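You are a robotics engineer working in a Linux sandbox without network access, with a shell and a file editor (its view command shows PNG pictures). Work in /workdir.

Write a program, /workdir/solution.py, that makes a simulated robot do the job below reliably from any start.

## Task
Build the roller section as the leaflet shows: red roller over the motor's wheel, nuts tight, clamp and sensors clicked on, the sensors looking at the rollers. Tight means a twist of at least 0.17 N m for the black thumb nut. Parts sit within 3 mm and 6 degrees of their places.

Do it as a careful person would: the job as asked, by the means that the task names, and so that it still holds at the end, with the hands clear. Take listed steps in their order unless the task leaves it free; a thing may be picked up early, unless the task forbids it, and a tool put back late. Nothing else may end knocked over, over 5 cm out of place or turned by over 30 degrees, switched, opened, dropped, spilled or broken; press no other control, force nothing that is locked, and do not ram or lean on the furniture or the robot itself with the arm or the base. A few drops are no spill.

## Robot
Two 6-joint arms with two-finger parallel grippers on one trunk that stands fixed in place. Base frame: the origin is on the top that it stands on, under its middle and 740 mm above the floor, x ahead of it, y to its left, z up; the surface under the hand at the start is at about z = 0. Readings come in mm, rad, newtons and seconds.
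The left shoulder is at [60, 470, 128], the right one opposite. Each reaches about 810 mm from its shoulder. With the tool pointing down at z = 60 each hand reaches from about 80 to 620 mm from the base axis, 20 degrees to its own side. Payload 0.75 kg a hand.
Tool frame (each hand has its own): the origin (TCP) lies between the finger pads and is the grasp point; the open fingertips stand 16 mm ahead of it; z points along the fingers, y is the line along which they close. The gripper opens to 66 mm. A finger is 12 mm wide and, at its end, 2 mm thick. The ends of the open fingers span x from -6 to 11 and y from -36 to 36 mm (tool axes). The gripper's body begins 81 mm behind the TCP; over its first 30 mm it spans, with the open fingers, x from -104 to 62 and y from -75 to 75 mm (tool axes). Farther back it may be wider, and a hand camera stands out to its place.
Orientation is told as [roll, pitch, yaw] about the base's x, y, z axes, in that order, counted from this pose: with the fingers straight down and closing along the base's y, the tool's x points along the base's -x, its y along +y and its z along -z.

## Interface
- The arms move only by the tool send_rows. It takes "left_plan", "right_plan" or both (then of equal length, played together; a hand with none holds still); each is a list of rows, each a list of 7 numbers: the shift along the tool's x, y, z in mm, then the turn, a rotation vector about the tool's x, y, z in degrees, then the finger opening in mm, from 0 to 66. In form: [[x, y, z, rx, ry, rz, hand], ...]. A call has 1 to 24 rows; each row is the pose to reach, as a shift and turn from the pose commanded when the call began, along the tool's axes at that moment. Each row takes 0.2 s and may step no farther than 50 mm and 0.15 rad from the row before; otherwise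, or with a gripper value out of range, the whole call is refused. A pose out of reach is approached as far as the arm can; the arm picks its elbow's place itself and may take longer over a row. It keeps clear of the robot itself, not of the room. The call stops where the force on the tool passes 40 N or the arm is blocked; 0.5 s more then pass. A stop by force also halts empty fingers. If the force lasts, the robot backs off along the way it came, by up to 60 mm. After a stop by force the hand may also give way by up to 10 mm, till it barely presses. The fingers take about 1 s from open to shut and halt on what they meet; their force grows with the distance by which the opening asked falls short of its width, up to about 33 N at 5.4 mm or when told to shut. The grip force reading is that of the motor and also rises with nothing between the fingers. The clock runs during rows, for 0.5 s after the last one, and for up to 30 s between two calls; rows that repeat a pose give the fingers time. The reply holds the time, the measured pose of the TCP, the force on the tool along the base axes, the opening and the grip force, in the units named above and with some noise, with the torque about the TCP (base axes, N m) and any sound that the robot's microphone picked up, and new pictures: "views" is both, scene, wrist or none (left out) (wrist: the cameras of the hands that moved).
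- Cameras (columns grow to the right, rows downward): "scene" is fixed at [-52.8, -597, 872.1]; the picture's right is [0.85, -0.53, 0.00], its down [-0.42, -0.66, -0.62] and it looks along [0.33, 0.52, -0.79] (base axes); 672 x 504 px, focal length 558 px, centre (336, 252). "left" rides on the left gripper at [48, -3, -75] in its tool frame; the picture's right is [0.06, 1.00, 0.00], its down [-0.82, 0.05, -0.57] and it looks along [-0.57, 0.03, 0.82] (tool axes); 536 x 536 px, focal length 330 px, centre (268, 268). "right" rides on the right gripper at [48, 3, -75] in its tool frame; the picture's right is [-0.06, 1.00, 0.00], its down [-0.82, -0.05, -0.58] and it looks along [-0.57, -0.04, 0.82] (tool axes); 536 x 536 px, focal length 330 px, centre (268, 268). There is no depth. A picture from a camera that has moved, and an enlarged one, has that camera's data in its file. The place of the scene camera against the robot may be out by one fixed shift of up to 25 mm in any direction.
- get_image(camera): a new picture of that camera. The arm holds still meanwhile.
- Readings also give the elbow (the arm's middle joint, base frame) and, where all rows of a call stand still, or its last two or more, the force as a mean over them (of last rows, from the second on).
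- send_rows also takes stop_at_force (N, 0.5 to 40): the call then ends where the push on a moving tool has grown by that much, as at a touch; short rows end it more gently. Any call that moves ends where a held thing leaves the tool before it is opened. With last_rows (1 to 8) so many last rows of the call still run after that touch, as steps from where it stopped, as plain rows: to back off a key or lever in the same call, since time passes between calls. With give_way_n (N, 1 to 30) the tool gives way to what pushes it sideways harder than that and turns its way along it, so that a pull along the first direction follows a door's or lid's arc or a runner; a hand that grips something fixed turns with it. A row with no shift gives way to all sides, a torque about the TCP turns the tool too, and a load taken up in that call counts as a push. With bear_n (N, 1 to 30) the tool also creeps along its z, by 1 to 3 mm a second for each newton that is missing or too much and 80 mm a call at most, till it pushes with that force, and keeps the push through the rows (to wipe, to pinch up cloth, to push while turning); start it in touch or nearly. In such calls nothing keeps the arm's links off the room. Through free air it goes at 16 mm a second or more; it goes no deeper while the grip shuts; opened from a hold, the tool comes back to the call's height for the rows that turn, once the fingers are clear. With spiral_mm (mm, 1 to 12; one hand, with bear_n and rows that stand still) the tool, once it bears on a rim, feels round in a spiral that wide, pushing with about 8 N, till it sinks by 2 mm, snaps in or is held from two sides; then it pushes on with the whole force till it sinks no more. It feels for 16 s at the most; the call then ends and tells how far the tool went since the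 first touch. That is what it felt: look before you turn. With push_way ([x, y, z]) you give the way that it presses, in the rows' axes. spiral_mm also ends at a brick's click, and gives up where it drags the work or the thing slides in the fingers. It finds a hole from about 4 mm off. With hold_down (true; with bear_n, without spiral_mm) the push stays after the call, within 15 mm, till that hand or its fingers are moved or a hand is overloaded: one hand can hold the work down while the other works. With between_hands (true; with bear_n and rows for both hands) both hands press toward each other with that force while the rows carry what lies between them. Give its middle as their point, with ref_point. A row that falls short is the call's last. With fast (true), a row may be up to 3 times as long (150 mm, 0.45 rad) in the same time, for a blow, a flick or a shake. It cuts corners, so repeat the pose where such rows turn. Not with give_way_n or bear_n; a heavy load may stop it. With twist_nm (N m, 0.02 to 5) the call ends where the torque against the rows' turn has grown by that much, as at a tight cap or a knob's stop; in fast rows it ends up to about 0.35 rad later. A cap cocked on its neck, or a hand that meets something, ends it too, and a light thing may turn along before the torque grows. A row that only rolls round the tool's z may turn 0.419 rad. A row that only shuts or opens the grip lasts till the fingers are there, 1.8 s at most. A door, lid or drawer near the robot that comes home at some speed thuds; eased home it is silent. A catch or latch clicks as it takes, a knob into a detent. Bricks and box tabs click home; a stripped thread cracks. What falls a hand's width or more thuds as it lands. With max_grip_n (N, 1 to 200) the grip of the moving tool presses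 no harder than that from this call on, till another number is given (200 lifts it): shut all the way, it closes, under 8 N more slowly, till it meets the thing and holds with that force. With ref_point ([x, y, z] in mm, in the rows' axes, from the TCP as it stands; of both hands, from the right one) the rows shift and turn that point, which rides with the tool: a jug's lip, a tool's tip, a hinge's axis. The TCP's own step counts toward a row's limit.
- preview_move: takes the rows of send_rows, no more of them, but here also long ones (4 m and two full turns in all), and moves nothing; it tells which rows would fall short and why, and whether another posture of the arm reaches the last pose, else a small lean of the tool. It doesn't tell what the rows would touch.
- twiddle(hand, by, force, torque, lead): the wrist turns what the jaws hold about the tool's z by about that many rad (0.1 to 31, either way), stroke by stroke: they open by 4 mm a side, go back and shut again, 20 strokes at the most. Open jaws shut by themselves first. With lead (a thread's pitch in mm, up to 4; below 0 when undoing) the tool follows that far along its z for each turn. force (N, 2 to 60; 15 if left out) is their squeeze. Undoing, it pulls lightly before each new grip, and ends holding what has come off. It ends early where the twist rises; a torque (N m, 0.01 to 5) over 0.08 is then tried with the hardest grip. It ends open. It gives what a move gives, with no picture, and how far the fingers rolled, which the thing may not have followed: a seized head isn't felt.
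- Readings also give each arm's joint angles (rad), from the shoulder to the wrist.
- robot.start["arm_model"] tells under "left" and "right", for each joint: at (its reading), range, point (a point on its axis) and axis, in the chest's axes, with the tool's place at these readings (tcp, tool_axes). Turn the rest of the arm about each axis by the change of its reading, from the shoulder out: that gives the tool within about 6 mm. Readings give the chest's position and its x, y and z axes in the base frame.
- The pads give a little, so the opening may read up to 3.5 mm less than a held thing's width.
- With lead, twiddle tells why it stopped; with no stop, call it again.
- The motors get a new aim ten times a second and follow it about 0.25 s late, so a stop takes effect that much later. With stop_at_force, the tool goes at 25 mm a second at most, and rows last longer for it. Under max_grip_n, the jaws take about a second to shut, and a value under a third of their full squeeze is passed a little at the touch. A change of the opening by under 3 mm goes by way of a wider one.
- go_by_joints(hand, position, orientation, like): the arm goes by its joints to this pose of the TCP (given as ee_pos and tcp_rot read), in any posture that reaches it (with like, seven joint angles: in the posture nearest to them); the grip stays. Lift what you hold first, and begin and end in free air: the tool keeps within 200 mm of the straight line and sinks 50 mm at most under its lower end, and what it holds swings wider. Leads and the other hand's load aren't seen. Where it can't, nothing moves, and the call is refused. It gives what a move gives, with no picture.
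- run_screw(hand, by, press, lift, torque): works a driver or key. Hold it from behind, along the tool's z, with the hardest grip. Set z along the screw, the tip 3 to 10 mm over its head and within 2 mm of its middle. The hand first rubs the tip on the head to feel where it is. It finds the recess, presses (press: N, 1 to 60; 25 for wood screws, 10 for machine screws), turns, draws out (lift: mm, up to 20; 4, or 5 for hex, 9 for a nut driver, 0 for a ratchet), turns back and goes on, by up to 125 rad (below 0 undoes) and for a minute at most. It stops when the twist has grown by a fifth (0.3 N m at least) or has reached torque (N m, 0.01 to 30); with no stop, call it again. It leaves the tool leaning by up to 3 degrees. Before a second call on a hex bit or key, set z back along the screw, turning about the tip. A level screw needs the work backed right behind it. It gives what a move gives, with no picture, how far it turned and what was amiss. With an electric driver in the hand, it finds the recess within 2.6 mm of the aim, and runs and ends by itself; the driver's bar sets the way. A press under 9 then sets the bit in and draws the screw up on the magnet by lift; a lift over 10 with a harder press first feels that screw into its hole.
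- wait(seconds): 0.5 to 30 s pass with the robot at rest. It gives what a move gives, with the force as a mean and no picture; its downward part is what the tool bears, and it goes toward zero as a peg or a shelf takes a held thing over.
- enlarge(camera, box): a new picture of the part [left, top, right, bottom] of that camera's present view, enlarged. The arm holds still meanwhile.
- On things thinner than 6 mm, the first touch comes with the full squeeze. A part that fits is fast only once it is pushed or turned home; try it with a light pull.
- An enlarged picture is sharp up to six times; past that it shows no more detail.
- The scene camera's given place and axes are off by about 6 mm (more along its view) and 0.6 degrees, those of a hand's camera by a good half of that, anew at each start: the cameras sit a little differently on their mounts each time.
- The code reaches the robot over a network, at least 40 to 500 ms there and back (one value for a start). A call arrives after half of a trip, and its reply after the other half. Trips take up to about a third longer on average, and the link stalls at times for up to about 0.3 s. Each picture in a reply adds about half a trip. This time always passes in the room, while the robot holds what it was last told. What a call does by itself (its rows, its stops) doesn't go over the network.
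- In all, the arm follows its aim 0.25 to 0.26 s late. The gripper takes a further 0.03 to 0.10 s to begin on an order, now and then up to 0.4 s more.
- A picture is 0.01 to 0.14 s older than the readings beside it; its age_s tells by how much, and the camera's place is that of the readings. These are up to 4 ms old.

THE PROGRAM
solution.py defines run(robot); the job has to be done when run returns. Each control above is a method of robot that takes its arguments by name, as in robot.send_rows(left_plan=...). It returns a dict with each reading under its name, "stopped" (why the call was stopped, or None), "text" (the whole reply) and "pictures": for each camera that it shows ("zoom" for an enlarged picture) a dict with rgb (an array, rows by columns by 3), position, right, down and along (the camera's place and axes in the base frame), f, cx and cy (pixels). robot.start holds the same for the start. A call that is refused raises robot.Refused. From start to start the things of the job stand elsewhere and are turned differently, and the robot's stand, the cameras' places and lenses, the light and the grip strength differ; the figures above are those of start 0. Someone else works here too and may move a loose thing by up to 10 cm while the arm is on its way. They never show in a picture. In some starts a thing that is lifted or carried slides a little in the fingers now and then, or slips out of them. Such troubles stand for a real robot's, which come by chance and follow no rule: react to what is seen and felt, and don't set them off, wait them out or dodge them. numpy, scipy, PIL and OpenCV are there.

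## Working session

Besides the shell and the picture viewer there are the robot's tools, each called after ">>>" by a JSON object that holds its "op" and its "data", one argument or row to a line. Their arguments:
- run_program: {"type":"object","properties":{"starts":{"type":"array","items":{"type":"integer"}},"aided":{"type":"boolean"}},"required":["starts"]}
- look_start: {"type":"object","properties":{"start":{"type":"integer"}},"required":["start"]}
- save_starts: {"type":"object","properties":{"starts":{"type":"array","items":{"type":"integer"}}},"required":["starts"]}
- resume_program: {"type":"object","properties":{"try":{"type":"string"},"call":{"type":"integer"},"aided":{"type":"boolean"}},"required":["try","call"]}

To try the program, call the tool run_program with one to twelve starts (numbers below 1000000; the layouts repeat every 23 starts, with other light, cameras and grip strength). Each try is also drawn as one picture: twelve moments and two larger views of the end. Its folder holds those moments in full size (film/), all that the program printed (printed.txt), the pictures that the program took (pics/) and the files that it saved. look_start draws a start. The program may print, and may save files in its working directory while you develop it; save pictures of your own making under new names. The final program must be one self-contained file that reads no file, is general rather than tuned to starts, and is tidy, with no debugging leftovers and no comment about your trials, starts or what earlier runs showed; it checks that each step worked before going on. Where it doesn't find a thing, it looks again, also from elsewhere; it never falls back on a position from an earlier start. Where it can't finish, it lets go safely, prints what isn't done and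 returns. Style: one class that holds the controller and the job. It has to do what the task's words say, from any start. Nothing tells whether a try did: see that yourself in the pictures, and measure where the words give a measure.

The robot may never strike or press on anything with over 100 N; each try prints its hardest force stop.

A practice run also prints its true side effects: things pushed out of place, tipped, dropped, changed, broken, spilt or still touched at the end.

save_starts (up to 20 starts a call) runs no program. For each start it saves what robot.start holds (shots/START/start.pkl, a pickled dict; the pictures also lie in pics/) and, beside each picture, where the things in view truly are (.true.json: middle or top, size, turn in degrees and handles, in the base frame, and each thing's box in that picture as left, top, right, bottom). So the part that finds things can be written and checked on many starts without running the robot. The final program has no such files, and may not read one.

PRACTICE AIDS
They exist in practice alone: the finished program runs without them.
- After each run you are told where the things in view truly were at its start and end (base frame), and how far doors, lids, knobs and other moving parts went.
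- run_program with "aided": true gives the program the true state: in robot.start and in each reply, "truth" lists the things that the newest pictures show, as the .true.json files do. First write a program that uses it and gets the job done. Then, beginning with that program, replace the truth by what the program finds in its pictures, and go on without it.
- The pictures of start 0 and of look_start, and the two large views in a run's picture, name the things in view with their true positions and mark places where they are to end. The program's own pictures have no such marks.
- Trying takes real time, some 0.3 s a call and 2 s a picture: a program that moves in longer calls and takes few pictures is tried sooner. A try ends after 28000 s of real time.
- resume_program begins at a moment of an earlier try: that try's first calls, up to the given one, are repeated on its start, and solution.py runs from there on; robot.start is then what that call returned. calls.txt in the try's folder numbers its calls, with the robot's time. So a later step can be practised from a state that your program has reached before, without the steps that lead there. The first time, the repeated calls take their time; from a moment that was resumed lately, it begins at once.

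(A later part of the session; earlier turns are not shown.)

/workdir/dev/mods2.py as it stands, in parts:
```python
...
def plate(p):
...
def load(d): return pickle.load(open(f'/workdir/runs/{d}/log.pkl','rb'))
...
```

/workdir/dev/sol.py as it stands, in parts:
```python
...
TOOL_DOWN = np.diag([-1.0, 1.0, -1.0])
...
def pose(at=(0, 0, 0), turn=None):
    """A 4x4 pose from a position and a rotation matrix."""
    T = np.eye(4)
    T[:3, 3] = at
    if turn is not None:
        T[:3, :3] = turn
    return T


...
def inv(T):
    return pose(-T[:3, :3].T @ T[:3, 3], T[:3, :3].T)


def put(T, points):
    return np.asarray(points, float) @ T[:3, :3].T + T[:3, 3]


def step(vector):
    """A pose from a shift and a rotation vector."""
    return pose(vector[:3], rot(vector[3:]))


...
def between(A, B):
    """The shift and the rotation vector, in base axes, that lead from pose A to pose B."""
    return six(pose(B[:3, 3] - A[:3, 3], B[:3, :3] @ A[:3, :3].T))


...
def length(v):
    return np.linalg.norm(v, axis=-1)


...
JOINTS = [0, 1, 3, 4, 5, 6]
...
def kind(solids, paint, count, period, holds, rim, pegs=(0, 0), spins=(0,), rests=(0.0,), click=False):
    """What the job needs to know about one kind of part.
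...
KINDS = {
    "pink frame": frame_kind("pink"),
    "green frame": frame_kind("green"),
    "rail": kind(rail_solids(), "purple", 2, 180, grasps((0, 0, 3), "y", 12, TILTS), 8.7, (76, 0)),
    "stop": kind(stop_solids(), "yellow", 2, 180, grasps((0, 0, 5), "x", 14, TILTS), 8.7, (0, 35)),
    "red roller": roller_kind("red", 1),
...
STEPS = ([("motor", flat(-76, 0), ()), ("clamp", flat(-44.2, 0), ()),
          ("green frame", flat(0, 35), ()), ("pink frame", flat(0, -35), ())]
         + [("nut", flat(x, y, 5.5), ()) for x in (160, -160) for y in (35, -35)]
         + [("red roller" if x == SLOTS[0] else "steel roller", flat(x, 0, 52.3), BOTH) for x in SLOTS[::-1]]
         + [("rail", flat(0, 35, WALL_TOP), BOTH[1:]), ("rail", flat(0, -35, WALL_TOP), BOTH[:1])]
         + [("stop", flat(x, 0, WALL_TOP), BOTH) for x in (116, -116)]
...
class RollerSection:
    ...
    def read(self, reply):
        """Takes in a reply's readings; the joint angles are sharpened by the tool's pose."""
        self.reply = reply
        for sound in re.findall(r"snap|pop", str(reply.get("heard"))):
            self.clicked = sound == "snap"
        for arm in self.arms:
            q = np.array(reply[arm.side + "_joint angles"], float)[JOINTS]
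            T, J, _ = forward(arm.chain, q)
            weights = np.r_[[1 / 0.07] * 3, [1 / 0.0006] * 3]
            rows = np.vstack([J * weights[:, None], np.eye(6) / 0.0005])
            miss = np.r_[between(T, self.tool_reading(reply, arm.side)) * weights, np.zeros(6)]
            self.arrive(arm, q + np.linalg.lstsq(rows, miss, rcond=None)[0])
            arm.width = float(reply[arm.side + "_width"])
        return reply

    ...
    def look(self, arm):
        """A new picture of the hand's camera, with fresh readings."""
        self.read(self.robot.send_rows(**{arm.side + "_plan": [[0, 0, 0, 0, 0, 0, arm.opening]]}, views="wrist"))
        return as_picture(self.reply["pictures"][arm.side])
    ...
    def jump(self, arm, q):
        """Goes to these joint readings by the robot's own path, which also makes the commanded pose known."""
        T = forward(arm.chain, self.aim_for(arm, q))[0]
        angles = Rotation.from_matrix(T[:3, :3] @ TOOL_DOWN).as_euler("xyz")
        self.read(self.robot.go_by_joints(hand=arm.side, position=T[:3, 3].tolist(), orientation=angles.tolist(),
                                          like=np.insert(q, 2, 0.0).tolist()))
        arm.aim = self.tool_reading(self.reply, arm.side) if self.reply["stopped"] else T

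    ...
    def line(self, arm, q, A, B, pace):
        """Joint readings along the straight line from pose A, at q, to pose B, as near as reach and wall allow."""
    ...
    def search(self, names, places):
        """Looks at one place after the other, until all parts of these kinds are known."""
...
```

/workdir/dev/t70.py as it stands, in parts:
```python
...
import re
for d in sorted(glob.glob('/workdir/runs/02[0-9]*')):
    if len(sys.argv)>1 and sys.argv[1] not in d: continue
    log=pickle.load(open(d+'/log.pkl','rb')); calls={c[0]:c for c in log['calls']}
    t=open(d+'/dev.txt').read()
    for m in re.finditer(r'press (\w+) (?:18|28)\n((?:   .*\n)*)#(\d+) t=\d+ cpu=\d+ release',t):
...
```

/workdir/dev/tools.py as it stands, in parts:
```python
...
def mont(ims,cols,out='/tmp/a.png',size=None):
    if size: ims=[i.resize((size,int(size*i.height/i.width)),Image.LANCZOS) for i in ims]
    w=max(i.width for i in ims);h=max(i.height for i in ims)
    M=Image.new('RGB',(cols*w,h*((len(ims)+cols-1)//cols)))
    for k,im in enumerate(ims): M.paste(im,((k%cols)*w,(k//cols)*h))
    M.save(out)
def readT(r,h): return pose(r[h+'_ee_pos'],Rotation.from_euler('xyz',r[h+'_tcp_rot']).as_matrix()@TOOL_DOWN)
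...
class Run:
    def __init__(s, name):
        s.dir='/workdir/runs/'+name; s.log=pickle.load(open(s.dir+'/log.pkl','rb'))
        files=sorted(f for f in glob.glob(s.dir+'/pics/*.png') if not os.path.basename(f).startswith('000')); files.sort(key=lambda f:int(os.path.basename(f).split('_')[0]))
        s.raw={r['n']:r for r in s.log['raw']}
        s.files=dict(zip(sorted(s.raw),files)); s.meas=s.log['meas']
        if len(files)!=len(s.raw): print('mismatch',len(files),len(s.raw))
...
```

```bash
cd /workdir/dev; cat > t71.py <<'E'
from tools import *
import re,collections
H=collections.defaultdict(list); I=collections.defaultdict(list)
f6=lambda s:np.array([float(x) for x in s.replace('|',' ').split()])
for d in sorted(glob.glob('/workdir/runs/02[0-9]*')):
    if len(sys.argv)>1 and sys.argv[1] not in d: continue
    t=open(d+'/dev.txt').read()
    for p in re.split(r'==== (?:step|again) ',t)[1:]:
        k=int(p.split()[0]); name,seat,_=STEPS[k]; kind=KINDS[name]
        for m in re.finditer(r'press \w+ (?:6|18|28)\n(?:   .*\n)*?   held in plate \[(.*?)\]',p):
            v=f6(m[1]); T=step(np.r_[v[:3],np.radians(v[3:])]); h=put(inv(seat)@T,kind.pegs)[:,2]
            H[name].append((round(h.max(),1),d[-2:],k))
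        for m in re.finditer(r'inspect \w+ .*\n.*plate.*\n.*sup ([\d.]+) n (\d+) move \[(.*?)\].*\n.*sup ([\d.]+) n (\d+) move \[(.*?)\]',p):
            I[name].append((d[-11:],k,float(m[1]),int(m[2]),f6(m[3]),float(m[4]),int(m[5]),f6(m[6])))
for n,v in H.items(): v.sort(reverse=True); print(n,len(v),'median',v[len(v)//2][0],[(float(a),b,c) for a,b,c in v[:7]])
for x in I['motor']: print(*x)
for n,v in I.items():
    c=KINDS[n].model.corners*((0,0,1) if n=='nut' else 1)
    dev=lambda m:np.abs(put(step(np.r_[m[:3],np.radians(m[3:])]),c)-c).max()
    a=np.array([dev(x[4]) for x in v]); b=np.array([dev(x[7]) for x in v])
    print(n,len(v),'firm',np.percentile(a,[50,90,100]),'wide',np.percentile(b,[50,90,97,100]))
E
python t71.py
```

```text
motor 65 median 2.3 [(2.8, '32', 0), (2.7, '40', 0), (2.7, '26', 0), (2.7, '26', 0), (2.6, '40', 0), (2.6, '40', 0), (2.6, '32', 0)]
clamp 30 median 0.0 [(0.7, '59', 1), (0.6, '65', 1), (0.4, '56', 1), (0.4, '36', 1), (0.3, '67', 1), (0.3, '64', 1), (0.3, '55', 1)]
green frame 24 median -0.1 [(1.7, '26', 2), (1.6, '65', 2), (1.2, '33', 2), (0.8, '43', 2), (0.8, '35', 2), (0.3, '64', 2), (0.3, '56', 2)]
pink frame 24 median 0.4 [(1.6, '68', 3), (1.4, '54', 3), (1.3, '32', 3), (1.2, '45', 3), (1.1, '40', 3), (1.1, '33', 3), (1.0, '56', 3)]
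steel roller 107 median -0.8 [(8.9, '43', 10), (8.5, '37', 8), (7.7, '45', 9), (1.1, '66', 11), (0.7, '45', 10), (0.7, '36', 11), (0.3, '58', 8)]
red roller 26 median -0.7 [(8.3, '54', 13), (7.9, '36', 13), (7.6, '61', 13), (0.9, '36', 13), (0.4, '39', 13), (-0.2, '35', 13), (-0.3, '26', 13)]
rail 45 median 0.2 [(0.9, '33', 14), (0.7, '40', 15), (0.6, '54', 15), (0.5, '63', 14), (0.5, '32', 14), (0.5, '26', 14), (0.4, '68', 14)]
stop 43 median 0.2 [(1.4, '43', 17), (1.3, '63', 17), (1.3, '33', 17), (1.2, '67', 17), (1.2, '66', 17), (1.0, '55', 17), (0.9, '66', 16)]
sensor 46 median -0.9 [(0.6, '68', 19), (-0.1, '54', 19), (-0.2, '39', 18), (-0.3, '63', 18), (-0.4, '65', 18), (-0.6, '68', 18), (-0.6, '65', 19)]
020_start26 0 0.86 87 [-0.04 -0.37  0.7  -0.1  -0.39  0.46] 0.79 108 [ 0.06 -0.88  0.54 -1.31 -0.48  0.72]
020_start31 0 0.85 86 [-0.24 -0.58  0.82  0.01 -0.23 -0.2 ] 0.62 123 [-0.25 -0.59  0.92 -0.05 -0.28 -0.18]
020_start33 0 0.74 108 [-0.81 -0.19  1.18 -0.4   0.21 -0.16] 0.74 110 [-1.3  -0.15  1.9  -0.29  1.13 -0.03]
020_start34 0 0.8 101 [ 0.83  0.48  0.58 -0.32 -0.17  0.1 ] 0.8 114 [ 0.8   0.56  0.98 -0.06 -0.85 -0.02]
020_start36 0 0.76 117 [ 1.   -0.1   0.35 -0.31 -0.17  0.06] 0.79 112 [ 1.12 -0.24  0.27 -0.64 -0.41  0.15]
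020_start37 0 0.71 138 [-0.24 -0.08  0.56  0.06 -1.05 -0.29] 0.7 138 [ 0.3  -0.05 -0.08  0.08 -2.31 -0.36]
020_start39 0 0.7 112 [-0.61 -0.28  1.26 -0.14  0.18  0.22] 0.72 116 [-1.28 -0.44  2.41 -0.36  0.94  0.4 ]
020_start43 0 0.78 117 [ 0.34 -0.58  0.29 -0.44 -0.35 -0.1 ] 0.79 108 [ 0.41 -0.8   0.23 -0.87 -0.5  -0.08]
020_start45 0 0.87 76 [-0.45 -0.27  0.09 -0.01 -0.06  0.13] 0.87 77 [-0.53 -0.34  0.2  -0.11  0.06  0.16]
021_start54 0 0.82 104 [ 0.74  0.1  -0.06 -0.57 -0.12  0.39] 0.82 106 [ 1.02 -0.22 -0.48 -1.34 -0.46  0.57]
021_start55 0 0.79 98 [ 0.36 -0.17 -0.15 -0.43 -0.16  0.45] 0.79 93 [ 0.47 -0.34 -0.33 -0.85 -0.29  0.51]
021_start56 0 0.87 131 [ 0.24 -0.55  0.09 -0.15  0.13 -0.54] 0.86 129 [ 0.23 -0.81  0.12 -0.68  0.16 -0.41]
021_start58 0 0.83 111 [-0.15 -0.83 -0.34  0.16 -0.16  0.21] 0.83 108 [-0.04 -0.94 -0.52 -0.08 -0.35  0.26]
021_start59 0 0.68 101 [ 0.02 -0.43 -0.26  0.29 -0.32 -0.14] 0.69 101 [ 0.18 -0.4  -0.45  0.32 -0.62 -0.2 ]
021_start61 0 0.82 110 [ 0.23 -0.52 -0.36  0.01 -0.28 -0.19] 0.82 106 [ 0.4  -0.78 -0.57 -0.52 -0.55 -0.17]
021_start63 0 0.81 113 [ 0.52 -0.43 -0.09  0.11 -0.15 -0.31] 0.82 111 [ 0.68 -0.48 -0.33 -0.05 -0.4  -0.31]
021_start64 0 0.8 96 [ 0.74  0.28 -0.26 -0.31 -0.16 -0.02] 0.81 97 [ 0.97  0.28 -0.53 -0.45 -0.53  0.05]
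021_start65 0 0.8 111 [ 0.54 -0.12  0.02 -0.07 -0.23 -0.24] 0.8 109 [ 0.7  -0.22 -0.19 -0.29 -0.5  -0.22]
021_start66 0 0.75 96 [ 0.29  0.06 -0.01 -0.18 -0.25 -0.28] 0.75 94 [ 0.41  0.02 -0.12 -0.28 -0.48 -0.36]
021_start67 0 0.85 80 [-1.3  -0.72  0.68 -0.03  0.51 -0.32] 0.82 130 [-2.89 -0.89  2.97  0.29  3.78  0.23]
021_start68 0 0.81 112 [ 0.73  0.41  0.18 -0.04 -0.34 -0.06] 0.81 111 [ 0.82  0.46  0.1   0.05 -0.54 -0.1 ]
motor 21 firm [0.83 1.37 1.42] wide [1.11 2.79 4.23 5.81]
clamp 23 firm [0.47 0.68 1.01] wide [0.83 2.19 3.54 4.02]
green frame 24 firm [0.96 1.31 1.39] wide [1.58 3.04 3.69 3.75]
pink frame 24 firm [0.79 1.12 1.22] wide [1.18 1.42 1.51 1.64]
nut 92 firm [0.77 1.2  1.54] wide [3.04 4.59 5.   7.57]
steel roller 103 firm [1.33 1.89 2.37] wide [1.86 3.3  3.87 5.11]
red roller 20 firm [1.27 1.73 1.84] wide [1.4  2.35 2.55 2.57]
rail 39 firm [0.85 1.38 1.7 ] wide [1.1  1.88 2.41 2.78]
stop 38 firm [1.23 1.81 1.88] wide [1.44 1.85 1.92 2.04]
sensor 40 firm [0.51 0.7  1.01] wide [1.63 2.49 2.75 3.64]
```

```bash
cd /workdir/dev; python t71.py 021 | head -1; cat > t72.py <<'E'
from tools import *
import re
# reconstruct commanded poses for every row; list failures
out=[]
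for d in sorted(glob.glob('/workdir/runs/0[12][0-9]*')):
    if not os.path.exists(d+'/log.pkl'): continue
    try: log=pickle.load(open(d+'/log.pkl','rb'))
    except Exception as e: print(d,e); continue
    if 'calls' not in log or 'chains' not in log: continue
    aim={'left':None,'right':None}
    for n,name,k,rep in log['calls']:
        if name=='go_by_joints':
            aim[k['hand']]=pose(k['position'],Rotation.from_euler('xyz',k['orientation']).as_matrix()@TOOL_DOWN)
            if rep.get('stopped'): aim[k['hand']]=None
        elif name=='send_rows':
            for side in aim:
                rows=k.get(side+'_plan')
                if rows is None or aim[side] is None: continue
                P=[aim[side]@step(np.r_[r[:3],np.radians(r[3:6])]) for r in rows]
                text=rep.get('text',''); bad={}
                for m in re.finditer(r"row (\d+): ([^;]*); short by ([\d.]+) mm and ([\d.]+) rad",text): bad[int(m[1])]=(m[2],float(m[3]),float(m[4]))
                m=re.search(r'stopped in row (\d+).*?: (.*?);',rep.get('stopped') or '')
                if m: bad[int(m[1])]=(m[2],-1,-1)
                ch=log['chains'][side]
                for i,T in enumerate(P):
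                    if length(T[:2,3]-ch['point'][0][:2])<260 or i+1 in bad:
                        out.append(dict(run=d[-11:],n=n,row=i+1,rows=len(P),side=side,T=T,opening=rows[i][6],width=rep[side+'_width'],bad=bad.get(i+1),foot=ch['point'][0]*(1,1,0),q=np.array(rep[side+'_joint angles'])[JOINTS],end=readT(rep,side),chain=ch))
                    if i+1 in bad: break
                aim[side]=None if bad else P[-1]
                if rep.get('stopped'): aim[side]=readT(rep,side)
pickle.dump(out,open('/tmp/rows.pkl','wb'))
def gap(T,opening,foot):
    roots=[(x,s*(13+opening/2),-36.5) for x in (-12.5,12.5) for s in (-1,1)]
    p=put(T,roots)-foot
    return np.hypot(length(p[:,:2]),np.maximum(p[:,2]-55,0)).min()-127
for r in out:
    if r['bad'] and 'body' in r['bad'][0]:
        T=r['T']; print(r['run'],r['n'],r['row'],r['rows'],r['side'][0],T[:3,3]-r['foot'],np.degrees(between(pose(turn=TOOL_DOWN),T)[3:]).round(),r['opening'],r['width'],r['bad'][1:],'gap %.1f'%gap(T,max(r['opening'],r['width']),r['foot']),r['q'])
ok=[(gap(r['T'],r['opening'],r['foot']),r['run'],r['n']) for r in out if not r['bad']]
print(len(ok),sorted(ok)[:10])
E
python t72.py
```

```text
motor 12 median 0.4 [(2.0, '67', 0), (0.9, '66', 0), (0.6, '56', 0), (0.5, '68', 0), (0.5, '65', 0), (0.5, '55', 0), (0.4, '61', 0)]
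017_start13 277 1 7 r [130.75  79.88  79.84] [-0.  1. 91.] 56.0 55.8 (10.0, 0.017) gap 1.4 [ 0.57 -0.58  2.59 -0.02  1.15 -1.02]
/017_start8 179 14 18 r [138.41  24.05  89.75] [-0.  2. 78.] 66.0 65.9 (-1, -1) gap -8.0 [ 0.22 -0.63  2.55 -0.02  1.24 -1.04]
/017_start8 180 4 8 r [138.46  23.8   89.62] [-0.  2. 78.] 66.0 65.9 (7.0, 0.017) gap -8.1 [ 0.21 -0.65  2.57 -0.02  1.23 -1.12]
020_start33 232 4 7 r [ 65.77 123.56  35.52] [ 2. -1. 58.] 56.0 55.9 (6.0, 0.0) gap 4.1 [ 1.05 -0.58  2.76  0.03  0.93  0.01]
020_start33 239 3 6 r [ 64.73 123.73  35.64] [ 3. -1. 58.] 56.0 56.0 (6.0, 0.0) gap 3.5 [ 1.05 -0.58  2.75  0.03  0.94  0.01]
020_start33 246 4 7 r [ 65.42 123.32  35.78] [ 3. -1. 58.] 56.0 56.0 (6.0, 0.0) gap 3.6 [ 1.05 -0.58  2.75  0.03  0.94  0.01]
020_start33 253 4 7 r [ 65.25 123.83  36.09] [ 3. -1. 58.] 56.0 55.9 (5.0, 0.0) gap 3.7 [ 1.05 -0.57  2.75  0.03  0.93  0.02]
020_start33 260 3 6 r [ 64.96 123.71  35.74] [ 2. -1. 58.] 56.0 56.0 (6.0, 0.0) gap 3.6 [ 1.04 -0.58  2.75  0.03  0.94  0.  ]
021_start55 159 3 4 r [153.91  43.67  40.63] [-28.  27.  86.] 56.0 54.5 (3.0, 0.0) gap 0.4 [ 0.79 -0.08  2.52 -0.45  1.21 -0.51]
021_start55 170 1 4 r [155.47  39.21  41.65] [-28. -28. -86.] 56.0 54.8 (4.0, 0.017) gap 0.5 [ 0.78 -0.11  2.52 -0.46  1.21  2.63]
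021_start63 104 20 20 r [121.26  90.08  86.61] [-25.  28.  84.] 66.0 65.9 (-1, -1) gap 19.3 [ 0.98 -0.21  2.39 -0.26  1.5  -0.44]
021_start63 110 2 7 r [124.37  79.52  71.62] [ 1. 26. -3.] 28.0 28.2 (10.0, 0.0) gap 21.2 [ 0.34 -0.28  2.45  0.17  1.38  0.32]
021_start63 114 7 10 r [120.79  84.56  90.2 ] [-29. -25. -90.] 66.0 65.9 (8.0, 0.0) gap 17.2 [ 0.98 -0.23  2.41 -0.27  1.51  2.7 ]
021_start63 1191 20 20 l [129.09 -83.03  85.  ] [-5. 27. 25.] 66.0 65.3 (10.0, 0.0) gap 12.3 [ 0.21 -0.31  2.44  0.28  1.41  0.56]
021_start63 1194 3 8 l [127.46 -81.65  90.77] [-13.  25.  23.] 66.0 65.3 (9.0, 0.035) gap 7.2 [ 0.14 -0.37  2.47  0.33  1.42  0.45]
021_start65 83 5 8 r [ 42.9  148.16  25.94] [  3.  -1. 115.] 36.0 35.9 (8.0, 0.0) gap -2.8 [ 1.24 -0.48  2.73  0.05  0.87 -0.81]
021_start65 90 4 8 r [ 42.24 148.2   31.23] [  3.  -1. 115.] 36.0 36.1 (10.0, 0.0) gap -2.5 [ 1.24 -0.51  2.71  0.05  0.91 -0.81]
021_start68 1228 1 5 l [125.88 -81.27  86.28] [-4. 28. 13.] 66.0 65.2 (11.0, 0.0) gap 16.1 [ 0.25 -0.29  2.43  0.24  1.45  0.41]
021_start68 1232 14 18 l [119.93 -84.31  84.71] [ -41.    6. -160.] 66.0 65.2 (10.0, 0.0) gap 17.2 [ 0.37 -0.25  2.4   0.17  1.47 -2.56]
021_start68 1236 14 18 l [126.   -81.56  83.17] [-4. 28. 14.] 66.0 65.2 (13.0, 0.0) gap 14.9 [ 0.26 -0.29  2.43  0.24  1.45  0.41]
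021_start68 1239 5 9 l [121.48 -83.23  84.41] [ 5. 15. 14.] 66.0 65.2 (11.0, 0.017) gap 11.5 [ 0.5  -0.42  2.47  0.08  1.35  0.72]
021_start68 1243 15 19 l [115.8  -84.51  82.88] [ -23.   20. -162.] 66.0 65.2 (9.0, 0.0) gap 13.0 [ 0.62 -0.35  2.44  0.01  1.41 -2.26]
021_start68 1246 7 11 l [120.8  -82.68  88.55] [ -41.   -6. -161.] 66.0 65.2 (12.0, 0.0) gap 13.5 [ 0.27 -0.32  2.43  0.24  1.46 -2.71]
021_start68 1250 13 18 l [126.69 -80.8   96.91] [-12.  27.  12.] 66.0 65.2 (4.0, 0.0) gap 16.6 [ 0.15 -0.33  2.45  0.31  1.45  0.25]
23290 [(np.float64(-5.033187548416393), '/017_start8', 180), (np.float64(-4.848445017253937), '/017_start8', 179), (np.float64(-2.6971881072844184), '021_start65', 97), (np.float64(-2.6971881072844184), '021_start65', 97), (np.float64(-2.6971881072843615), '021_start65', 97), (np.float64(-2.3631155110060433), '021_start65', 97), (np.float64(-2.3341549589673463), '021_start65', 83), (np.float64(-1.5893784164942986), '/017_start8', 180), (np.float64(-1.5481165463112774), '021_start65', 90), (np.float64(-1.48313095277895), '021_start65', 97)]
```

```bash
cd /workdir/dev; cat > t73.py <<'E'
from tools import *
R=pickle.load(open('/tmp/rows.pkl','rb'))
R=[r for r in R if length((r['T'][:3,3]-r['foot'])[:2])<200 and (not r['bad'] or 'body' in r['bad'][0])]
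print(len(R))
ims=[]
for z,xs,y in ((16,(3,),1),(0,(-6,11),4),(-20,(-14,16),10),(-36.5,(-12.5,12.5),13),(-50,(-23,22),20),(-81,(-30,30),20)):
    S=[[],[]]
    for r in R:
        p=put(r['T'],[(x,s*(y+r['opening']/2),z) for x in xs for s in (-1,1)])-r['foot']
        k=length(p[:,:2]).argmin(); S[bool(r['bad'])].append((length(p[k,:2]),p[k,2]))
    im=Image.new('RGB',(520,520),'white'); d=ImageDraw.Draw(im); f=lambda r,z:((r-80)*5,510-z*2.3)
    for v in range(80,181,10): d.line([f(v,0),f(v,220)],fill=(220,220,220)); d.text(f(v,4),str(v),fill=0)
    for v in range(0,221,20): d.line([f(80,v),f(185,v)],fill=(220,220,220)); d.text(f(80,v),str(v),fill=0)
    for pts,c,s in ((S[0],(0,120,0),1),(S[1],(255,0,0),3)):
        for a,b in pts: u,v=f(a,b); d.ellipse([u-s,v-s,u+s,v+s],fill=c)
    d.text((200,2),'tool z %s'%z,fill=0); ims.append(im)
mont(ims,3)
E
python t73.py; python -c "
from PIL import Image
a=Image.open('/workdir/start0/pics/000_scene.png'); print(a.size)"
```

```text
6078
(672, 504)
```

View /tmp/a.png

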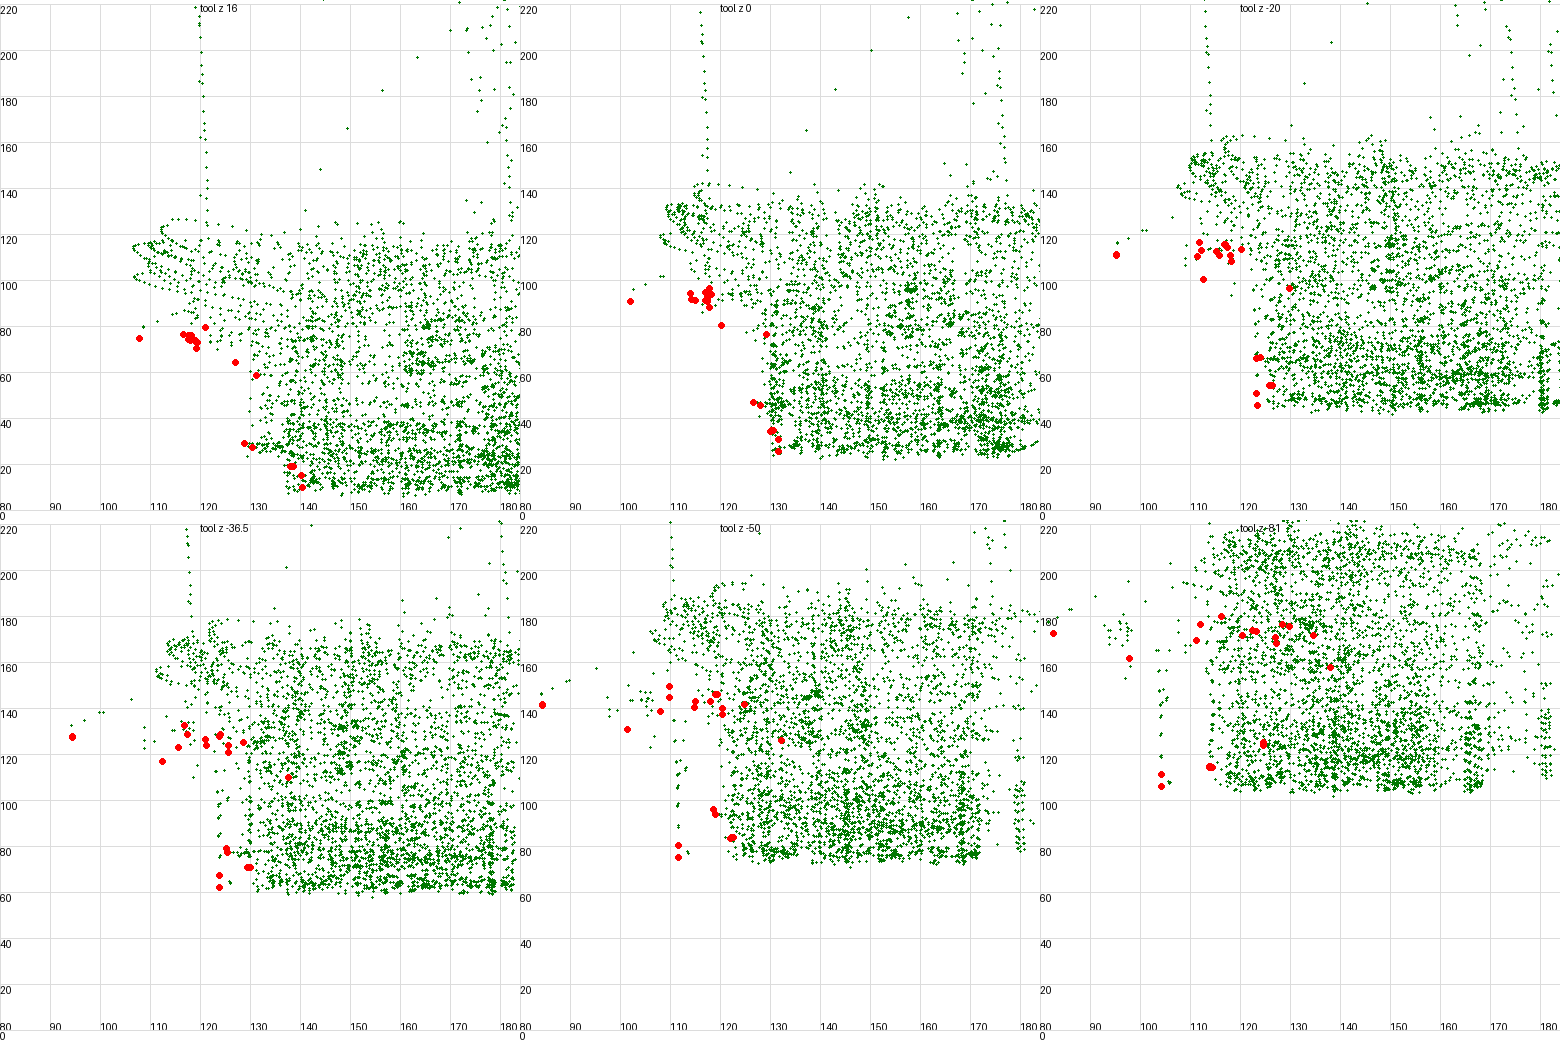

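View /workdir/runs/021_start68/film.png

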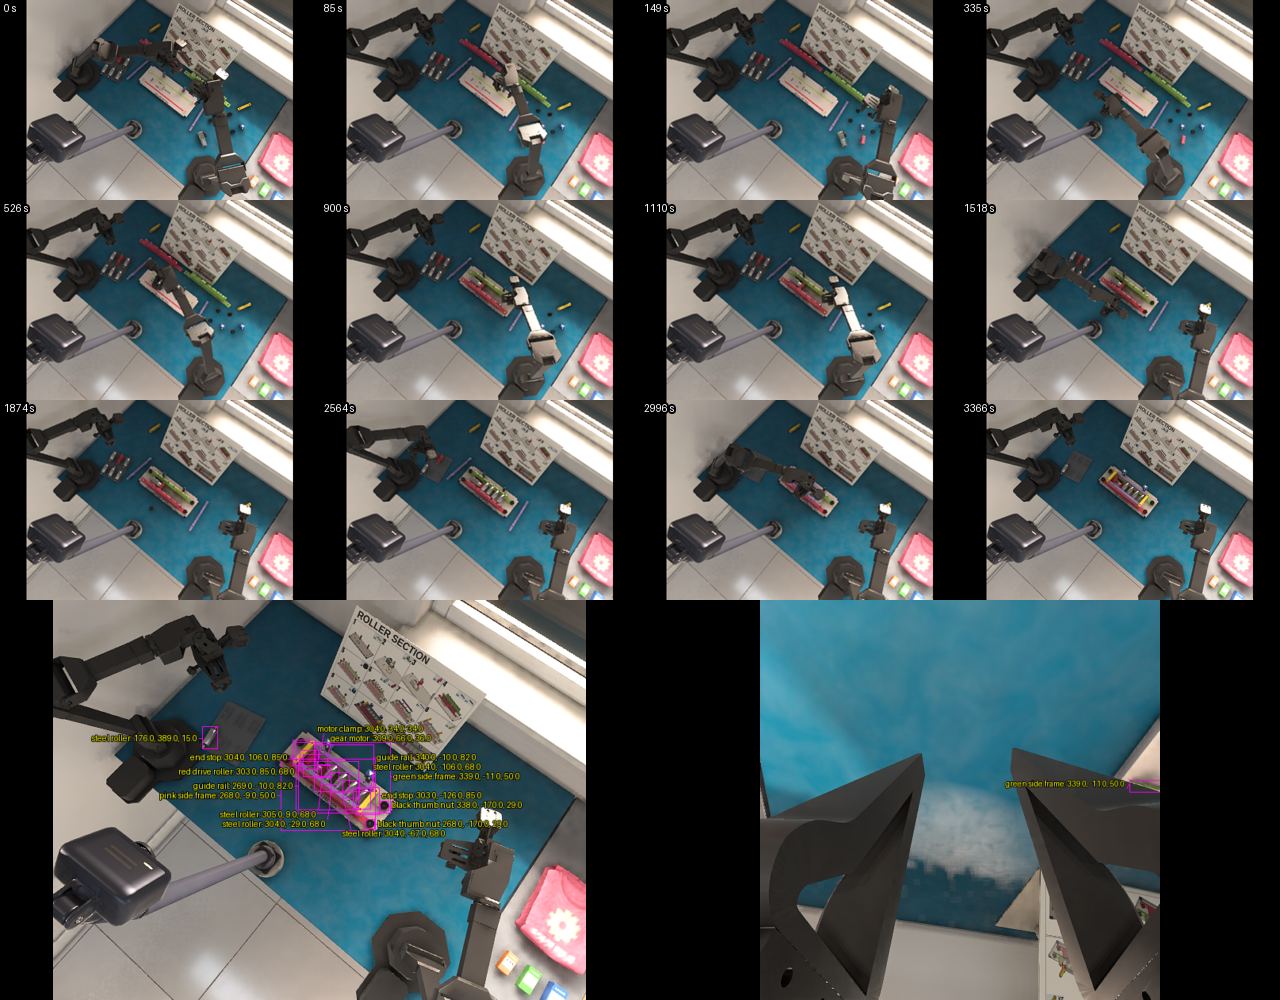

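```bash
cd /workdir/dev; cat > t74.py <<'E'
from tools import *
from scipy.optimize import minimize
R=pickle.load(open('/tmp/rows.pkl','rb'))
R=[r for r in R if length((r['T'][:3,3]-r['foot'])[:2])<190 and r['T'][2,3]<130 and (not r['bad'] or 'body' in r['bad'][0])]
T=np.array([r['T'] for r in R]); T[:,:3,3]-=np.array([r['foot'] for r in R]); op=np.array([r['opening'] for r in R]); bad=np.array([bool(r['bad']) for r in R])
print(len(R),bad.sum())
def gaps(p):
    R0,H0,m,y1,x1,xc,ytip=p
    t=np.linspace(0,1,12)
    out=np.full(len(T),1e9)
    for s in (-1,1):
        for e in (-1,1):
            P=np.zeros((len(T),len(t),3)); P[...,0]=3+t*xc+e*(5+t*x1); P[...,1]=s*(op[:,None]/2+ytip+t*y1); P[...,2]=16-66*t
            W=np.einsum('nij,nkj->nki',T[:,:3,:3],P)+T[:,None,:3,3]
            out=np.minimum(out,np.hypot(np.maximum(length(W[...,:2])-R0,0),np.maximum(W[...,2]-H0,0)).min(1))
    return out-m
def loss(p):
    g=gaps(p); return np.logaddexp(0,g[bad]/0.5).sum()+np.logaddexp(0,-g[~bad]/0.5).sum()*0.3+1e-3*((p-p0)**2).sum()
p0=np.array([100,55,30,20,15,-3,2.])
res=minimize(loss,p0,method='Nelder-Mead',options=dict(maxfev=2500)); res=minimize(loss,res.x,method='Nelder-Mead',options=dict(maxfev=2500)); print(res.x,res.fun)
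g=gaps(res.x); print(g[bad]); i=np.argsort(g+1e3*bad)[:25]; print([(round(float(g[k]),1),R[k]['run'][-2:],R[k]['n']) for k in i])
E
python t74.py; grep -E 'pick ' /workdir/runs/021_start6[358]/dev.txt /workdir/runs/021_start55/dev.txt | awk '$9>5 || $10>5' | cut -c22-200 | head -40
```

```text
4325 24
[103.15  59.46  20.73  -0.4   16.33  -1.67   5.  ] 34.018599620314845
[-2.37 -5.49 -5.63 -0.36 -0.95 -0.8  -0.58 -0.74  0.19  1.73 -0.1   1.44 -0.3  -1.98 -1.86 -0.47  0.5  -1.9  -1.28 -4.17 -2.45 -0.24 -2.17  3.79]
[(-3.1, '13', 275), (-3.1, '13', 275), (-3.1, '13', 275), (-1.0, '13', 275), (-0.5, 't8', 180), (-0.4, '65', 97), (-0.4, '65', 97), (-0.4, '65', 97), (-0.3, '63', 107), (-0.3, '63', 107), (-0.3, '63', 108), (-0.3, 't8', 179), (-0.2, '59', 117), (-0.2, '59', 117), (-0.2, '59', 117), (-0.1, '63', 119), (-0.1, '63', 119), (-0.1, '63', 119), (0.2, '55', 159), (0.2, '55', 159), (0.2, '59', 117), (0.3, '33', 246), (0.3, '59', 115), (0.3, '59', 115), (0.3, '59', 115)]
rt63/dev.txt:#61 t=167 cpu=29 pick right motor cost 6.01 [163.28 -245.16 25.00 | 0.00 0.00 89.10] w 24 at [ 163.41 -237.16    0.  ] aside 0 RELAY
rt63/dev.txt:#75 t=198 cpu=31 pick left motor cost 1.91 [164.03 -13.49 25.00 | 0.00 0.00 -89.88] w 24 at [164.     0.51   0.  ] aside 0 
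rt63/dev.txt:#102 t=246 cpu=36 pick right clamp cost 6.66 [179.96 -375.19 32.63 | -23.39 26.01 81.57] w 44 at [ 178.8  -386.15    0.  ] aside 0 
rt63/dev.txt:#106 t=259 cpu=47 pick right clamp cost 8.24 [187.99 -387.13 35.43 | 1.27 23.98 -5.98] w 16 at [ 178.8  -386.15    0.  ] aside 0 RELAY
rt63/dev.txt:#112 t=280 cpu=55 pick right clamp cost 8.42 [179.49 -379.85 36.06 | -26.76 -24.06 -93.39] w 44 at [ 178.87 -385.75    0.25] aside 0 
rt63/dev.txt:#116 t=298 cpu=64 pick right clamp cost 10.57 [182.60 -386.15 38.12 | 36.13 -1.95 170.18] w 16 at [ 178.87 -385.75    0.25] aside 0 RELAY
rt63/dev.txt:#135 t=350 cpu=67 pick left clamp cost 1.02 [168.48 2.02 34.00 | 0.00 0.00 -0.20] w 44 at [165.48   2.03   0.  ] aside 0 
rt63/dev.txt:#170 t=413 cpu=71 pick right green frame cost 1.07 [470.47 -220.93 56.00 | 0.00 0.00 90.05] w 8 at [ 470.47 -223.93    0.  ] aside 0 
rt63/dev.txt:#215 t=487 cpu=75 pick left pink frame cost 0.46 [473.94 186.90 56.00 | 0.00 0.00 -89.77] w 8 at [473.93 189.9    0.  ] aside 0 
rt63/dev.txt:#254 t=554 cpu=80 pick right nut cost 0.86 [488.28 -429.78 24.00 | 0.00 0.00 14.37] w 24 at [ 487.8 -429.9   -0. ] aside 0 
rt63/dev.txt:#419 t=780 cpu=85 pick right nut cost 0.86 [341.93 -359.06 24.03 | 0.01 -0.04 13.58] w 24 at [ 341.46 -359.17    0.03] aside 0 
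rt63/dev.txt:#448 t=828 cpu=88 pick right nut cost 0.89 [427.64 -323.67 23.97 | 0.02 -0.01 46.69] w 24 at [ 427.3  -324.03   -0.03] aside 0 
rt63/dev.txt:#623 t=1068 cpu=93 pick right nut cost 5.01 [402.51 -372.46 24.04 | -0.11 -0.12 7.12] w 24 at [ 402.07 -372.56    0.04] aside 0 RELAY
rt63/dev.txt:#652 t=1115 cpu=96 pick right nut cost 5.04 [340.73 -359.21 24.02 | 0.12 0.03 13.67] w 24 at [ 340.22 -359.28    0.02] aside 0 RELAY
rt63/dev.txt:#666 t=1143 cpu=98 pick left nut cost 0.92 [165.54 0.62 24.00 | 0.00 0.00 -89.97] w 24 at [165.54   1.12   0.  ] aside 0 
rt63/dev.txt:#844 t=1399 cpu=104 pick right nut cost 4.92 [402.78 -372.30 23.98 | 0.05 0.04 8.00] w 24 at [ 402.27 -372.35   -0.02] aside 0 RELAY
rt63/dev.txt:#860 t=1432 cpu=106 pick left nut cost 0.85 [162.57 0.87 24.00 | -0.00 -0.00 -90.16] w 24 at [162.57   1.37   0.  ] aside 0 
rt63/dev.txt:#1051 t=1708 cpu=114 pick left steel roller cost 2.83 [270.61 425.21 23.50 | -0.00 -0.00 24.72] w 22 at [267.88 423.96  15.  ] aside 0 
rt63/dev.txt:#1092 t=1780 cpu=121 pick left steel roller cost 2.75 [312.03 334.59 23.50 | -0.00 0.00 24.69] w 22 at [309.3  333.33  15.  ] aside 0 
rt63/dev.txt:#1120 t=1831 cpu=128 pick left steel roller cost 2.73 [220.57 292.44 23.50 | 0.00 0.00 25.01] w 22 at [217.85 291.17  15.  ] aside 0 
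rt63/dev.txt:#1154 t=1891 cpu=135 pick left steel roller cost 3.76 [202.54 340.82 23.53 | -2.99 13.62 24.64] w 22 at [196.41 337.99  15.  ] aside 0 
rt63/dev.txt:#1190 t=1954 cpu=141 pick left steel roller cost 7.76 [184.94 387.35 22.89 | -6.07 27.54 24.38] w 22 at [175.73 383.08  15.32] aside 0 
rt63/dev.txt:#1193 t=1963 cpu=151 pick left steel roller cost 13.42 [184.50 388.31 22.82 | -13.76 25.76 22.38] w 22 at [175.73 383.08  15.32] aside 0 
rt63/dev.txt:#1206 t=1993 cpu=153 pick left red roller cost 0.86 [290.56 381.29 22.51 | 0.06 -0.27 24.72] w 22 at [287.88 380.06  13.99] aside 0 
rt63/dev.txt:#1234 t=2044 cpu=161 pick right rail cost 2.32 [339.08 -236.29 19.00 | 0.00 0.00 -3.10] w 12 at [ 336.08 -236.13   -0.  ] aside 0 
rt63/dev.txt:#1268 t=2106 cpu=167 pick left rail cost 1.65 [278.33 216.33 19.00 | 0.00 0.00 3.63] w 12 at [275.33 216.14  -0.  ] aside 0 
rt63/dev.txt:#1297 t=2161 cpu=173 pick right stop cost 2.40 [563.29 -324.48 21.00 | 0.00 0.00 -30.84] w 14 at [ 560.72 -322.94   -0.  ] aside 0 
rt63/dev.txt:#1330 t=2222 cpu=179 pick left stop cost 2.76 [578.92 380.35 21.00 | 0.00 0.00 -31.17] w 14 at [576.35 381.9   -0.  ] aside 0 
rt63/dev.txt:#1362 t=2282 cpu=186 pick right sensor cost 0.51 [321.73 -452.76 25.88 | -0.08 0.08 23.34] w 26 at [ 318.94 -453.99   -0.12] aside 0 
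rt63/dev.txt:#1402 t=2348 cpu=200 pick right sensor cost 5.68 [271.05 -363.38 25.82 | 0.02 0.01 148.80] w 26 at [ 273.61 -364.93   -0.18] aside 0 RELAY
rt63/dev.txt:#1418 t=2392 cpu=202 pick left sensor cost 0.65 [164.83 -2.71 26.00 | 0.00 0.00 -89.92] w 26 at [164.83   0.29   0.  ] aside 0 
rt65/dev.txt:#71 t=196 cpu=38 pick right motor cost 6.22 [195.35 -283.58 25.00 | 0.00 0.00 109.91] w 24 at [ 192.62 -276.05    0.  ] aside 0 RELAY
rt65/dev.txt:#77 t=216 cpu=41 pick right motor cost 11.30 [108.51 -323.47 25.00 | 0.00 0.00 115.23] w 24 at [ 105.1  -316.24    0.  ] aside 0 RELAY
rt65/dev.txt:#85 t=235 cpu=43 pick right motor cost 16.73 [108.01 -325.25 25.09 | 0.00 -0.31 115.14] w 24 at [ 104.67 -317.91    0.11] aside 0 RELAY
rt65/dev.txt:#92 t=247 cpu=46 pick right motor cost 20.73 [107.82 -325.23 25.14 | -0.06 -0.46 115.02] w 24 at [ 104.55 -317.84    0.17] aside 0 RELAY
rt65/dev.txt:#109 t=280 cpu=48 pick left motor cost 1.94 [164.66 -13.42 25.00 | 0.00 0.00 -89.95] w 24 at [164.65   0.58   0.  ] aside 0 
rt65/dev.txt:#139 t=334 cpu=53 pick right clamp cost 3.22 [280.44 -397.44 35.59 | 8.25 -14.55 58.69] w 44 at [ 281.22 -396.13    0.  ] aside 0 
rt65/dev.txt:#166 t=385 cpu=57 pick right green frame cost 2.60 [483.38 -123.63 57.59 | 12.42 -12.64 88.39] w 8 at [ 483.41 -122.1     0.  ] aside 0 
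rt65/dev.txt:#212 t=459 cpu=62 pick left pink frame cost 0.43 [478.50 246.54 56.00 | 0.00 0.00 -87.11] w 8 at [478.35 249.54   0.  ] aside 0 
rt65/dev.txt:#244 t=516 cpu=66 pick right nut cost 0.89 [339.31 -303.66 23.97 | -0.02 0.03 31.85] w 24 at [ 338.88 -303.93   -0.03] aside 0 
```

```bash
cd /workdir/dev; sed -n 385,414p ../runs/021_start63/dev.txt | cut -c1-200; python - <<'E'
from tools import *
r=Run('021_start63')
for n,name,k,rep in r.log['calls']:
    if 403<=n<=424 or 607<=n<=613: print(n,name,len(k.get('right_plan',[])),[np.round(v[-1],1).tolist() if isinstance(v,list) and isinstance(v[0],list) else '' for v in k.values()],rep['right_ee_pos'],rep['right_joint angles'],rep['right_wrist_torque'][2],rep['right_width'],'X' if 'reach' in rep['text'] else '')
E
```

```text
   #385 roll 1.52 twist 0.08 tool [159.36 33.98 28.91 |  w 23.6
   #389 roll 0.09 twist 0.09 tool [159.45 33.65 28.79 |  w 23.8
   #390 roll 1.52 twist 0.07 tool [159.48 33.97 28.54 |  w 23.8
   #395 roll 0.09 twist 0.09 tool [159.82 33.76 30.59 |  w 23.8
   #396 roll 1.52 twist 0.04 tool [159.84 33.38 30.39 |  w 23.8
   #400 roll 0.09 twist 0.11 tool [159.63 33.59 30.30 |  w 23.8
   #401 roll 1.52 twist 0.08 tool [159.69 33.56 30.11 |  w 23.8
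   #406 roll 0.09 twist 0.09 tool [160.86 34.49 30.20 |  w 24.0
   #407 roll 1.52 twist 0.50 tool [159.89 33.78 30.48 |  w 23.3
   #408 send_rows: None right hand out of reach, approached as far as the arm can: row 1 (row 1: the arm can't take that pose from this posture; short by 0.0 mm and 0.052 rad)
   #411 roll 0.09 twist 0.90 tool [160.11 33.98 29.86 |  w 23.2
   #413 roll 0.02 twist 0.50 tool [159.89 34.13 29.95 |  w 32.4
   #415 roll 0.09 twist 0.81 tool [160.04 33.93 29.81 |  w 23.1
#415 t=775 cpu=84 release right
#417 t=778 cpu=84 inspect right nut
   pic [419] r plate sup 0.90 n 146 move [-0.51 -1.23 0.12 | 0.01 0.07 -0.09] sd [0.11 0.14 0.42 | 0.13 0.14 0.05] 
   pic [419] r nut sup 0.80 n 48 move [-0.18 -0.40 0.40 | -1.93 1.18 -9.11] sd [0.20 0.21 0.57 | 0.72 0.75 1.38] 
   pic [419] r nut sup 0.80 n 49 move [-0.20 -0.43 0.69 | -2.38 1.54 -8.88] sd [0.30 0.35 1.12 | 0.91 0.93 1.39] wide
==== step 5 nut call 419
#419 t=780 cpu=85 fetch nut 
#419 t=780 cpu=85 pick right nut cost 0.86 [341.93 -359.06 24.03 | 0.01 -0.04 13.58] w 24 at [ 341.46 -359.17    0.03] aside 0 
   pic [422] r nut sup 0.90 n 51 move [1.39 -0.20 -0.17 | -0.04 -0.11 -0.38] sd [0.17 0.07 0.57 | 0.24 0.25 1.33] 
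   pic [422] r nut sup 0.79 n 26 move [-0.61 0.29 -0.15 | 0.03 0.00 0.08] sd [0.59 0.11 0.59 | 0.25 0.25 4.05] 
   pic [422] r nut sup 0.81 n 33 move [-0.26 0.20 0.00 | 0.00 -0.06 -2.59] sd [0.39 0.13 0.54 | 0.25 0.25 2.79] 
   pic [422] r nut sup 0.88 n 51 move [0.03 -0.01 0.03 | -0.03 -0.07 0.09] sd [0.14 0.06 0.47 | 0.23 0.23 0.97] 
   pic [424] r nut sup 0.90 n 59 move [-0.11 -0.00 0.05 | -0.06 0.00 0.30] sd [0.17 0.06 0.41 | 0.22 0.22 0.84] 
   pic [426] r nut sup 0.91 n 61 move [-0.11 -0.13 0.04 | -0.05 0.07 0.08] sd [0.17 0.06 0.36 | 0.21 0.21 0.69] 
  !! fetch: the right arm doesn't settle
  !!! mount RuntimeError the right arm doesn't settle
#446 t=824 cpu=87 recover
403 send_rows 5 [[-1.3, -0.5, -3.4, 0.4, -0.4, -91.4, 32.0], ''] [340.8, -173.9, 47.4] [0.817, 0.325, 0.0, 1.756, -0.012, 1.091, -1.611] 0.0 31.8 
404 send_rows 5 [[0.6, -0.9, 0.0, -0.1, 0.1, 0.0, 32.0]] [342.8, -173.7, 48.2] [0.813, 0.326, 0.0, 1.749, -0.012, 1.093, -1.618] 0.02 31.8 
405 send_rows 1 [[0.0, 0.0, 0.0, 0.0, 0.0, 0.0, 0.0]] [341.9, -174.6, 47.5] [0.813, 0.326, 0.0, 1.751, -0.012, 1.096, -1.618] -0.02 24.0 
406 send_rows 2 [[0.2, 1.1, 0.4, -0.2, -0.1, 5.1, 0.0], ''] [341.9, -174.7, 47.5] [0.813, 0.326, 0.0, 1.751, -0.012, 1.096, -1.536] 0.09 24.0 
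407 send_rows 5 [[-0.0, 1.6, 3.7, -0.4, 0.5, 86.4, 0.0], ''] [341.3, -173.8, 47.8] [0.819, 0.326, 0.0, 1.752, -0.016, 1.096, -0.068] 0.44 23.3 
408 send_rows 1 [[0.0, 0.0, 0.0, 0.0, 0.0, 0.0, 32.0]] [341.2, -173.8, 47.7] [0.819, 0.326, 0.0, 1.752, -0.014, 1.096, -0.066] 0.01 32.1 X
409 send_rows 5 [[-1.6, 0.9, -3.9, 0.6, -0.3, -91.5, 32.0], ''] [342.2, -173.3, 47.2] [0.819, 0.326, 0.0, 1.754, -0.017, 1.087, -1.656] -0.01 32.1 
410 send_rows 1 [[0.0, 0.0, 0.0, 0.0, 0.0, 0.0, 0.0]] [341.5, -174.0, 47.2] [0.819, 0.326, 0.0, 1.754, -0.017, 1.091, -1.662] -0.03 23.2 
411 send_rows 2 [[0.3, -0.1, 0.6, 0.1, 0.1, 2.2, 0.0], ''] [341.5, -174.0, 47.2] [0.819, 0.326, 0.0, 1.754, -0.017, 1.091, -1.658] 0.29 23.2 
412 send_rows 1 [[0.0, 0.0, 0.0, 0.0, 0.0, 0.0, 32.0]] [341.5, -173.9, 47.2] [0.819, 0.326, 0.0, 1.754, -0.017, 1.091, -1.627] 0.05 32.4 
413 send_rows 2 [[-0.0, -0.1, -0.0, 0.0, 0.0, -2.2, 32.0], ''] [341.6, -173.8, 47.3] [0.819, 0.326, 0.0, 1.754, -0.017, 1.089, -1.658] 0.0 32.4 
414 send_rows 1 [[0.0, 0.0, 0.0, 0.0, 0.0, 0.0, 0.0]] [341.5, -174.0, 47.2] [0.819, 0.326, 0.0, 1.754, -0.017, 1.091, -1.663] -0.03 23.1 
415 send_rows 2 [[0.0, 0.0, -0.0, 0.0, -0.0, 2.1, 0.0], ''] [341.5, -173.9, 47.2] [0.822, 0.326, 0.0, 1.756, -0.024, 1.089, -1.651] 0.23 23.1 
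416 send_rows 1 [[0.0, 0.0, 0.0, 0.0, 0.0, 0.0, 34.0]] [341.5, -173.9, 47.3] [0.822, 0.326, 0.0, 1.754, -0.024, 1.089, -1.627] 0.08 34.3 
417 send_rows 8 [[0.5, 0.7, -30.2, 0.1, 0.4, -3.4, 34.0]] [341.4, -173.6, 76.3] [0.822, 0.279, 0.0, 1.717, -0.024, 1.166, -1.679] 0.02 34.3 
418 send_rows 5 [[0.2, 0.1, -24.2, 0.4, 0.1, -2.8, 66.0]] [341.0, -173.9, 99.7] [0.822, 0.246, 0.0, 1.684, -0.023, 1.23, -1.731] 0.03 66.3 
419 send_rows 1 [[0.0, 0.0, 0.0, 0.0, 0.0, 0.0, 66.0], ''] [341.0, -173.9, 99.8] [0.822, 0.244, 0.0, 1.684, -0.023, 1.23, -1.731] 0.0 66.3 
420 send_rows 20 [[98.7, 135.5, 9.7, -1.0, -0.1, 111.5, 66.0]] [350.0, -338.5, 94.7] [0.435, -0.014, 0.0, 2.051, -0.014, 1.131, -0.183] 0.04 66.3 
421 send_rows 9 [[11.1, -19.5, 29.9, 0.0, 0.6, 15.7, 66.0]] [351.3, -362.1, 65.5] [0.361, 0.012, 0.0, 2.128, -0.014, 1.028, 0.03] 0.03 66.3 
422 send_rows 1 [[0.0, 0.0, 0.0, 0.0, 0.0, 0.0, 66.0], ''] [351.3, -362.1, 65.5] [0.361, 0.012, 0.0, 2.128, -0.014, 1.028, 0.03] 0.03 66.3 
423 send_rows 7 [[2.9, 0.6, 29.9, -0.2, 0.1, 0.2, 36.0]] [346.7, -363.4, 36.9] [0.361, 0.061, 0.0, 2.183, -0.01, 0.929, 0.03] 0.02 36.1 
424 send_rows 1 [[0.0, 0.0, 0.0, 0.0, 0.0, 0.0, 36.0], ''] [346.9, -363.3, 37.0] [0.361, 0.061, 0.0, 2.183, -0.01, 0.929, 0.03] 0.0 36.1 
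607 send_rows 5 [[0.9, -1.2, -1.2, 0.4, 0.0, 0.0, 32.0]] [273.7, -173.0, 47.5] [0.953, 0.204, 0.0, 1.939, -0.014, 1.025, -1.477] -0.07 31.7 
608 send_rows 1 [[0.0, 0.0, 0.0, 0.0, 0.0, 0.0, 0.0]] [272.1, -174.6, 47.3] [0.955, 0.204, 0.0, 1.941, -0.014, 1.033, -1.477] 0.01 23.9 
609 send_rows 2 [[0.0, 1.3, 0.1, -0.4, 0.0, 5.1, 0.0], ''] [272.0, -174.6, 47.2] [0.955, 0.204, 0.0, 1.941, -0.014, 1.033, -1.395] 0.08 23.9 
610 send_rows 5 [[0.1, 1.6, 3.2, -0.3, 0.5, 86.4, 0.0], ''] [271.0, -174.3, 46.9] [0.958, 0.204, 0.0, 1.943, -0.016, 1.033, 0.063] 0.55 23.2 
611 send_rows 1 [[0.0, 0.0, 0.0, 0.0, 0.0, 0.0, 32.0]] [270.9, -174.5, 46.8] [0.96, 0.202, 0.0, 1.943, -0.017, 1.033, 0.068] -0.04 32.7 X
612 send_rows 5 [[-0.6, 0.9, -2.8, 0.4, -0.2, -91.4, 32.0], ''] [271.0, -174.3, 46.6] [0.96, 0.202, 0.0, 1.944, -0.017, 1.03, -1.527] 0.03 32.7 
613 send_rows 5 [[0.8, -1.6, -0.5, 0.4, -0.2, 0.0, 32.0]] [272.7, -173.8, 46.9] [0.955, 0.202, 0.0, 1.944, -0.014, 1.025, -1.529] -0.06 32.7 
```

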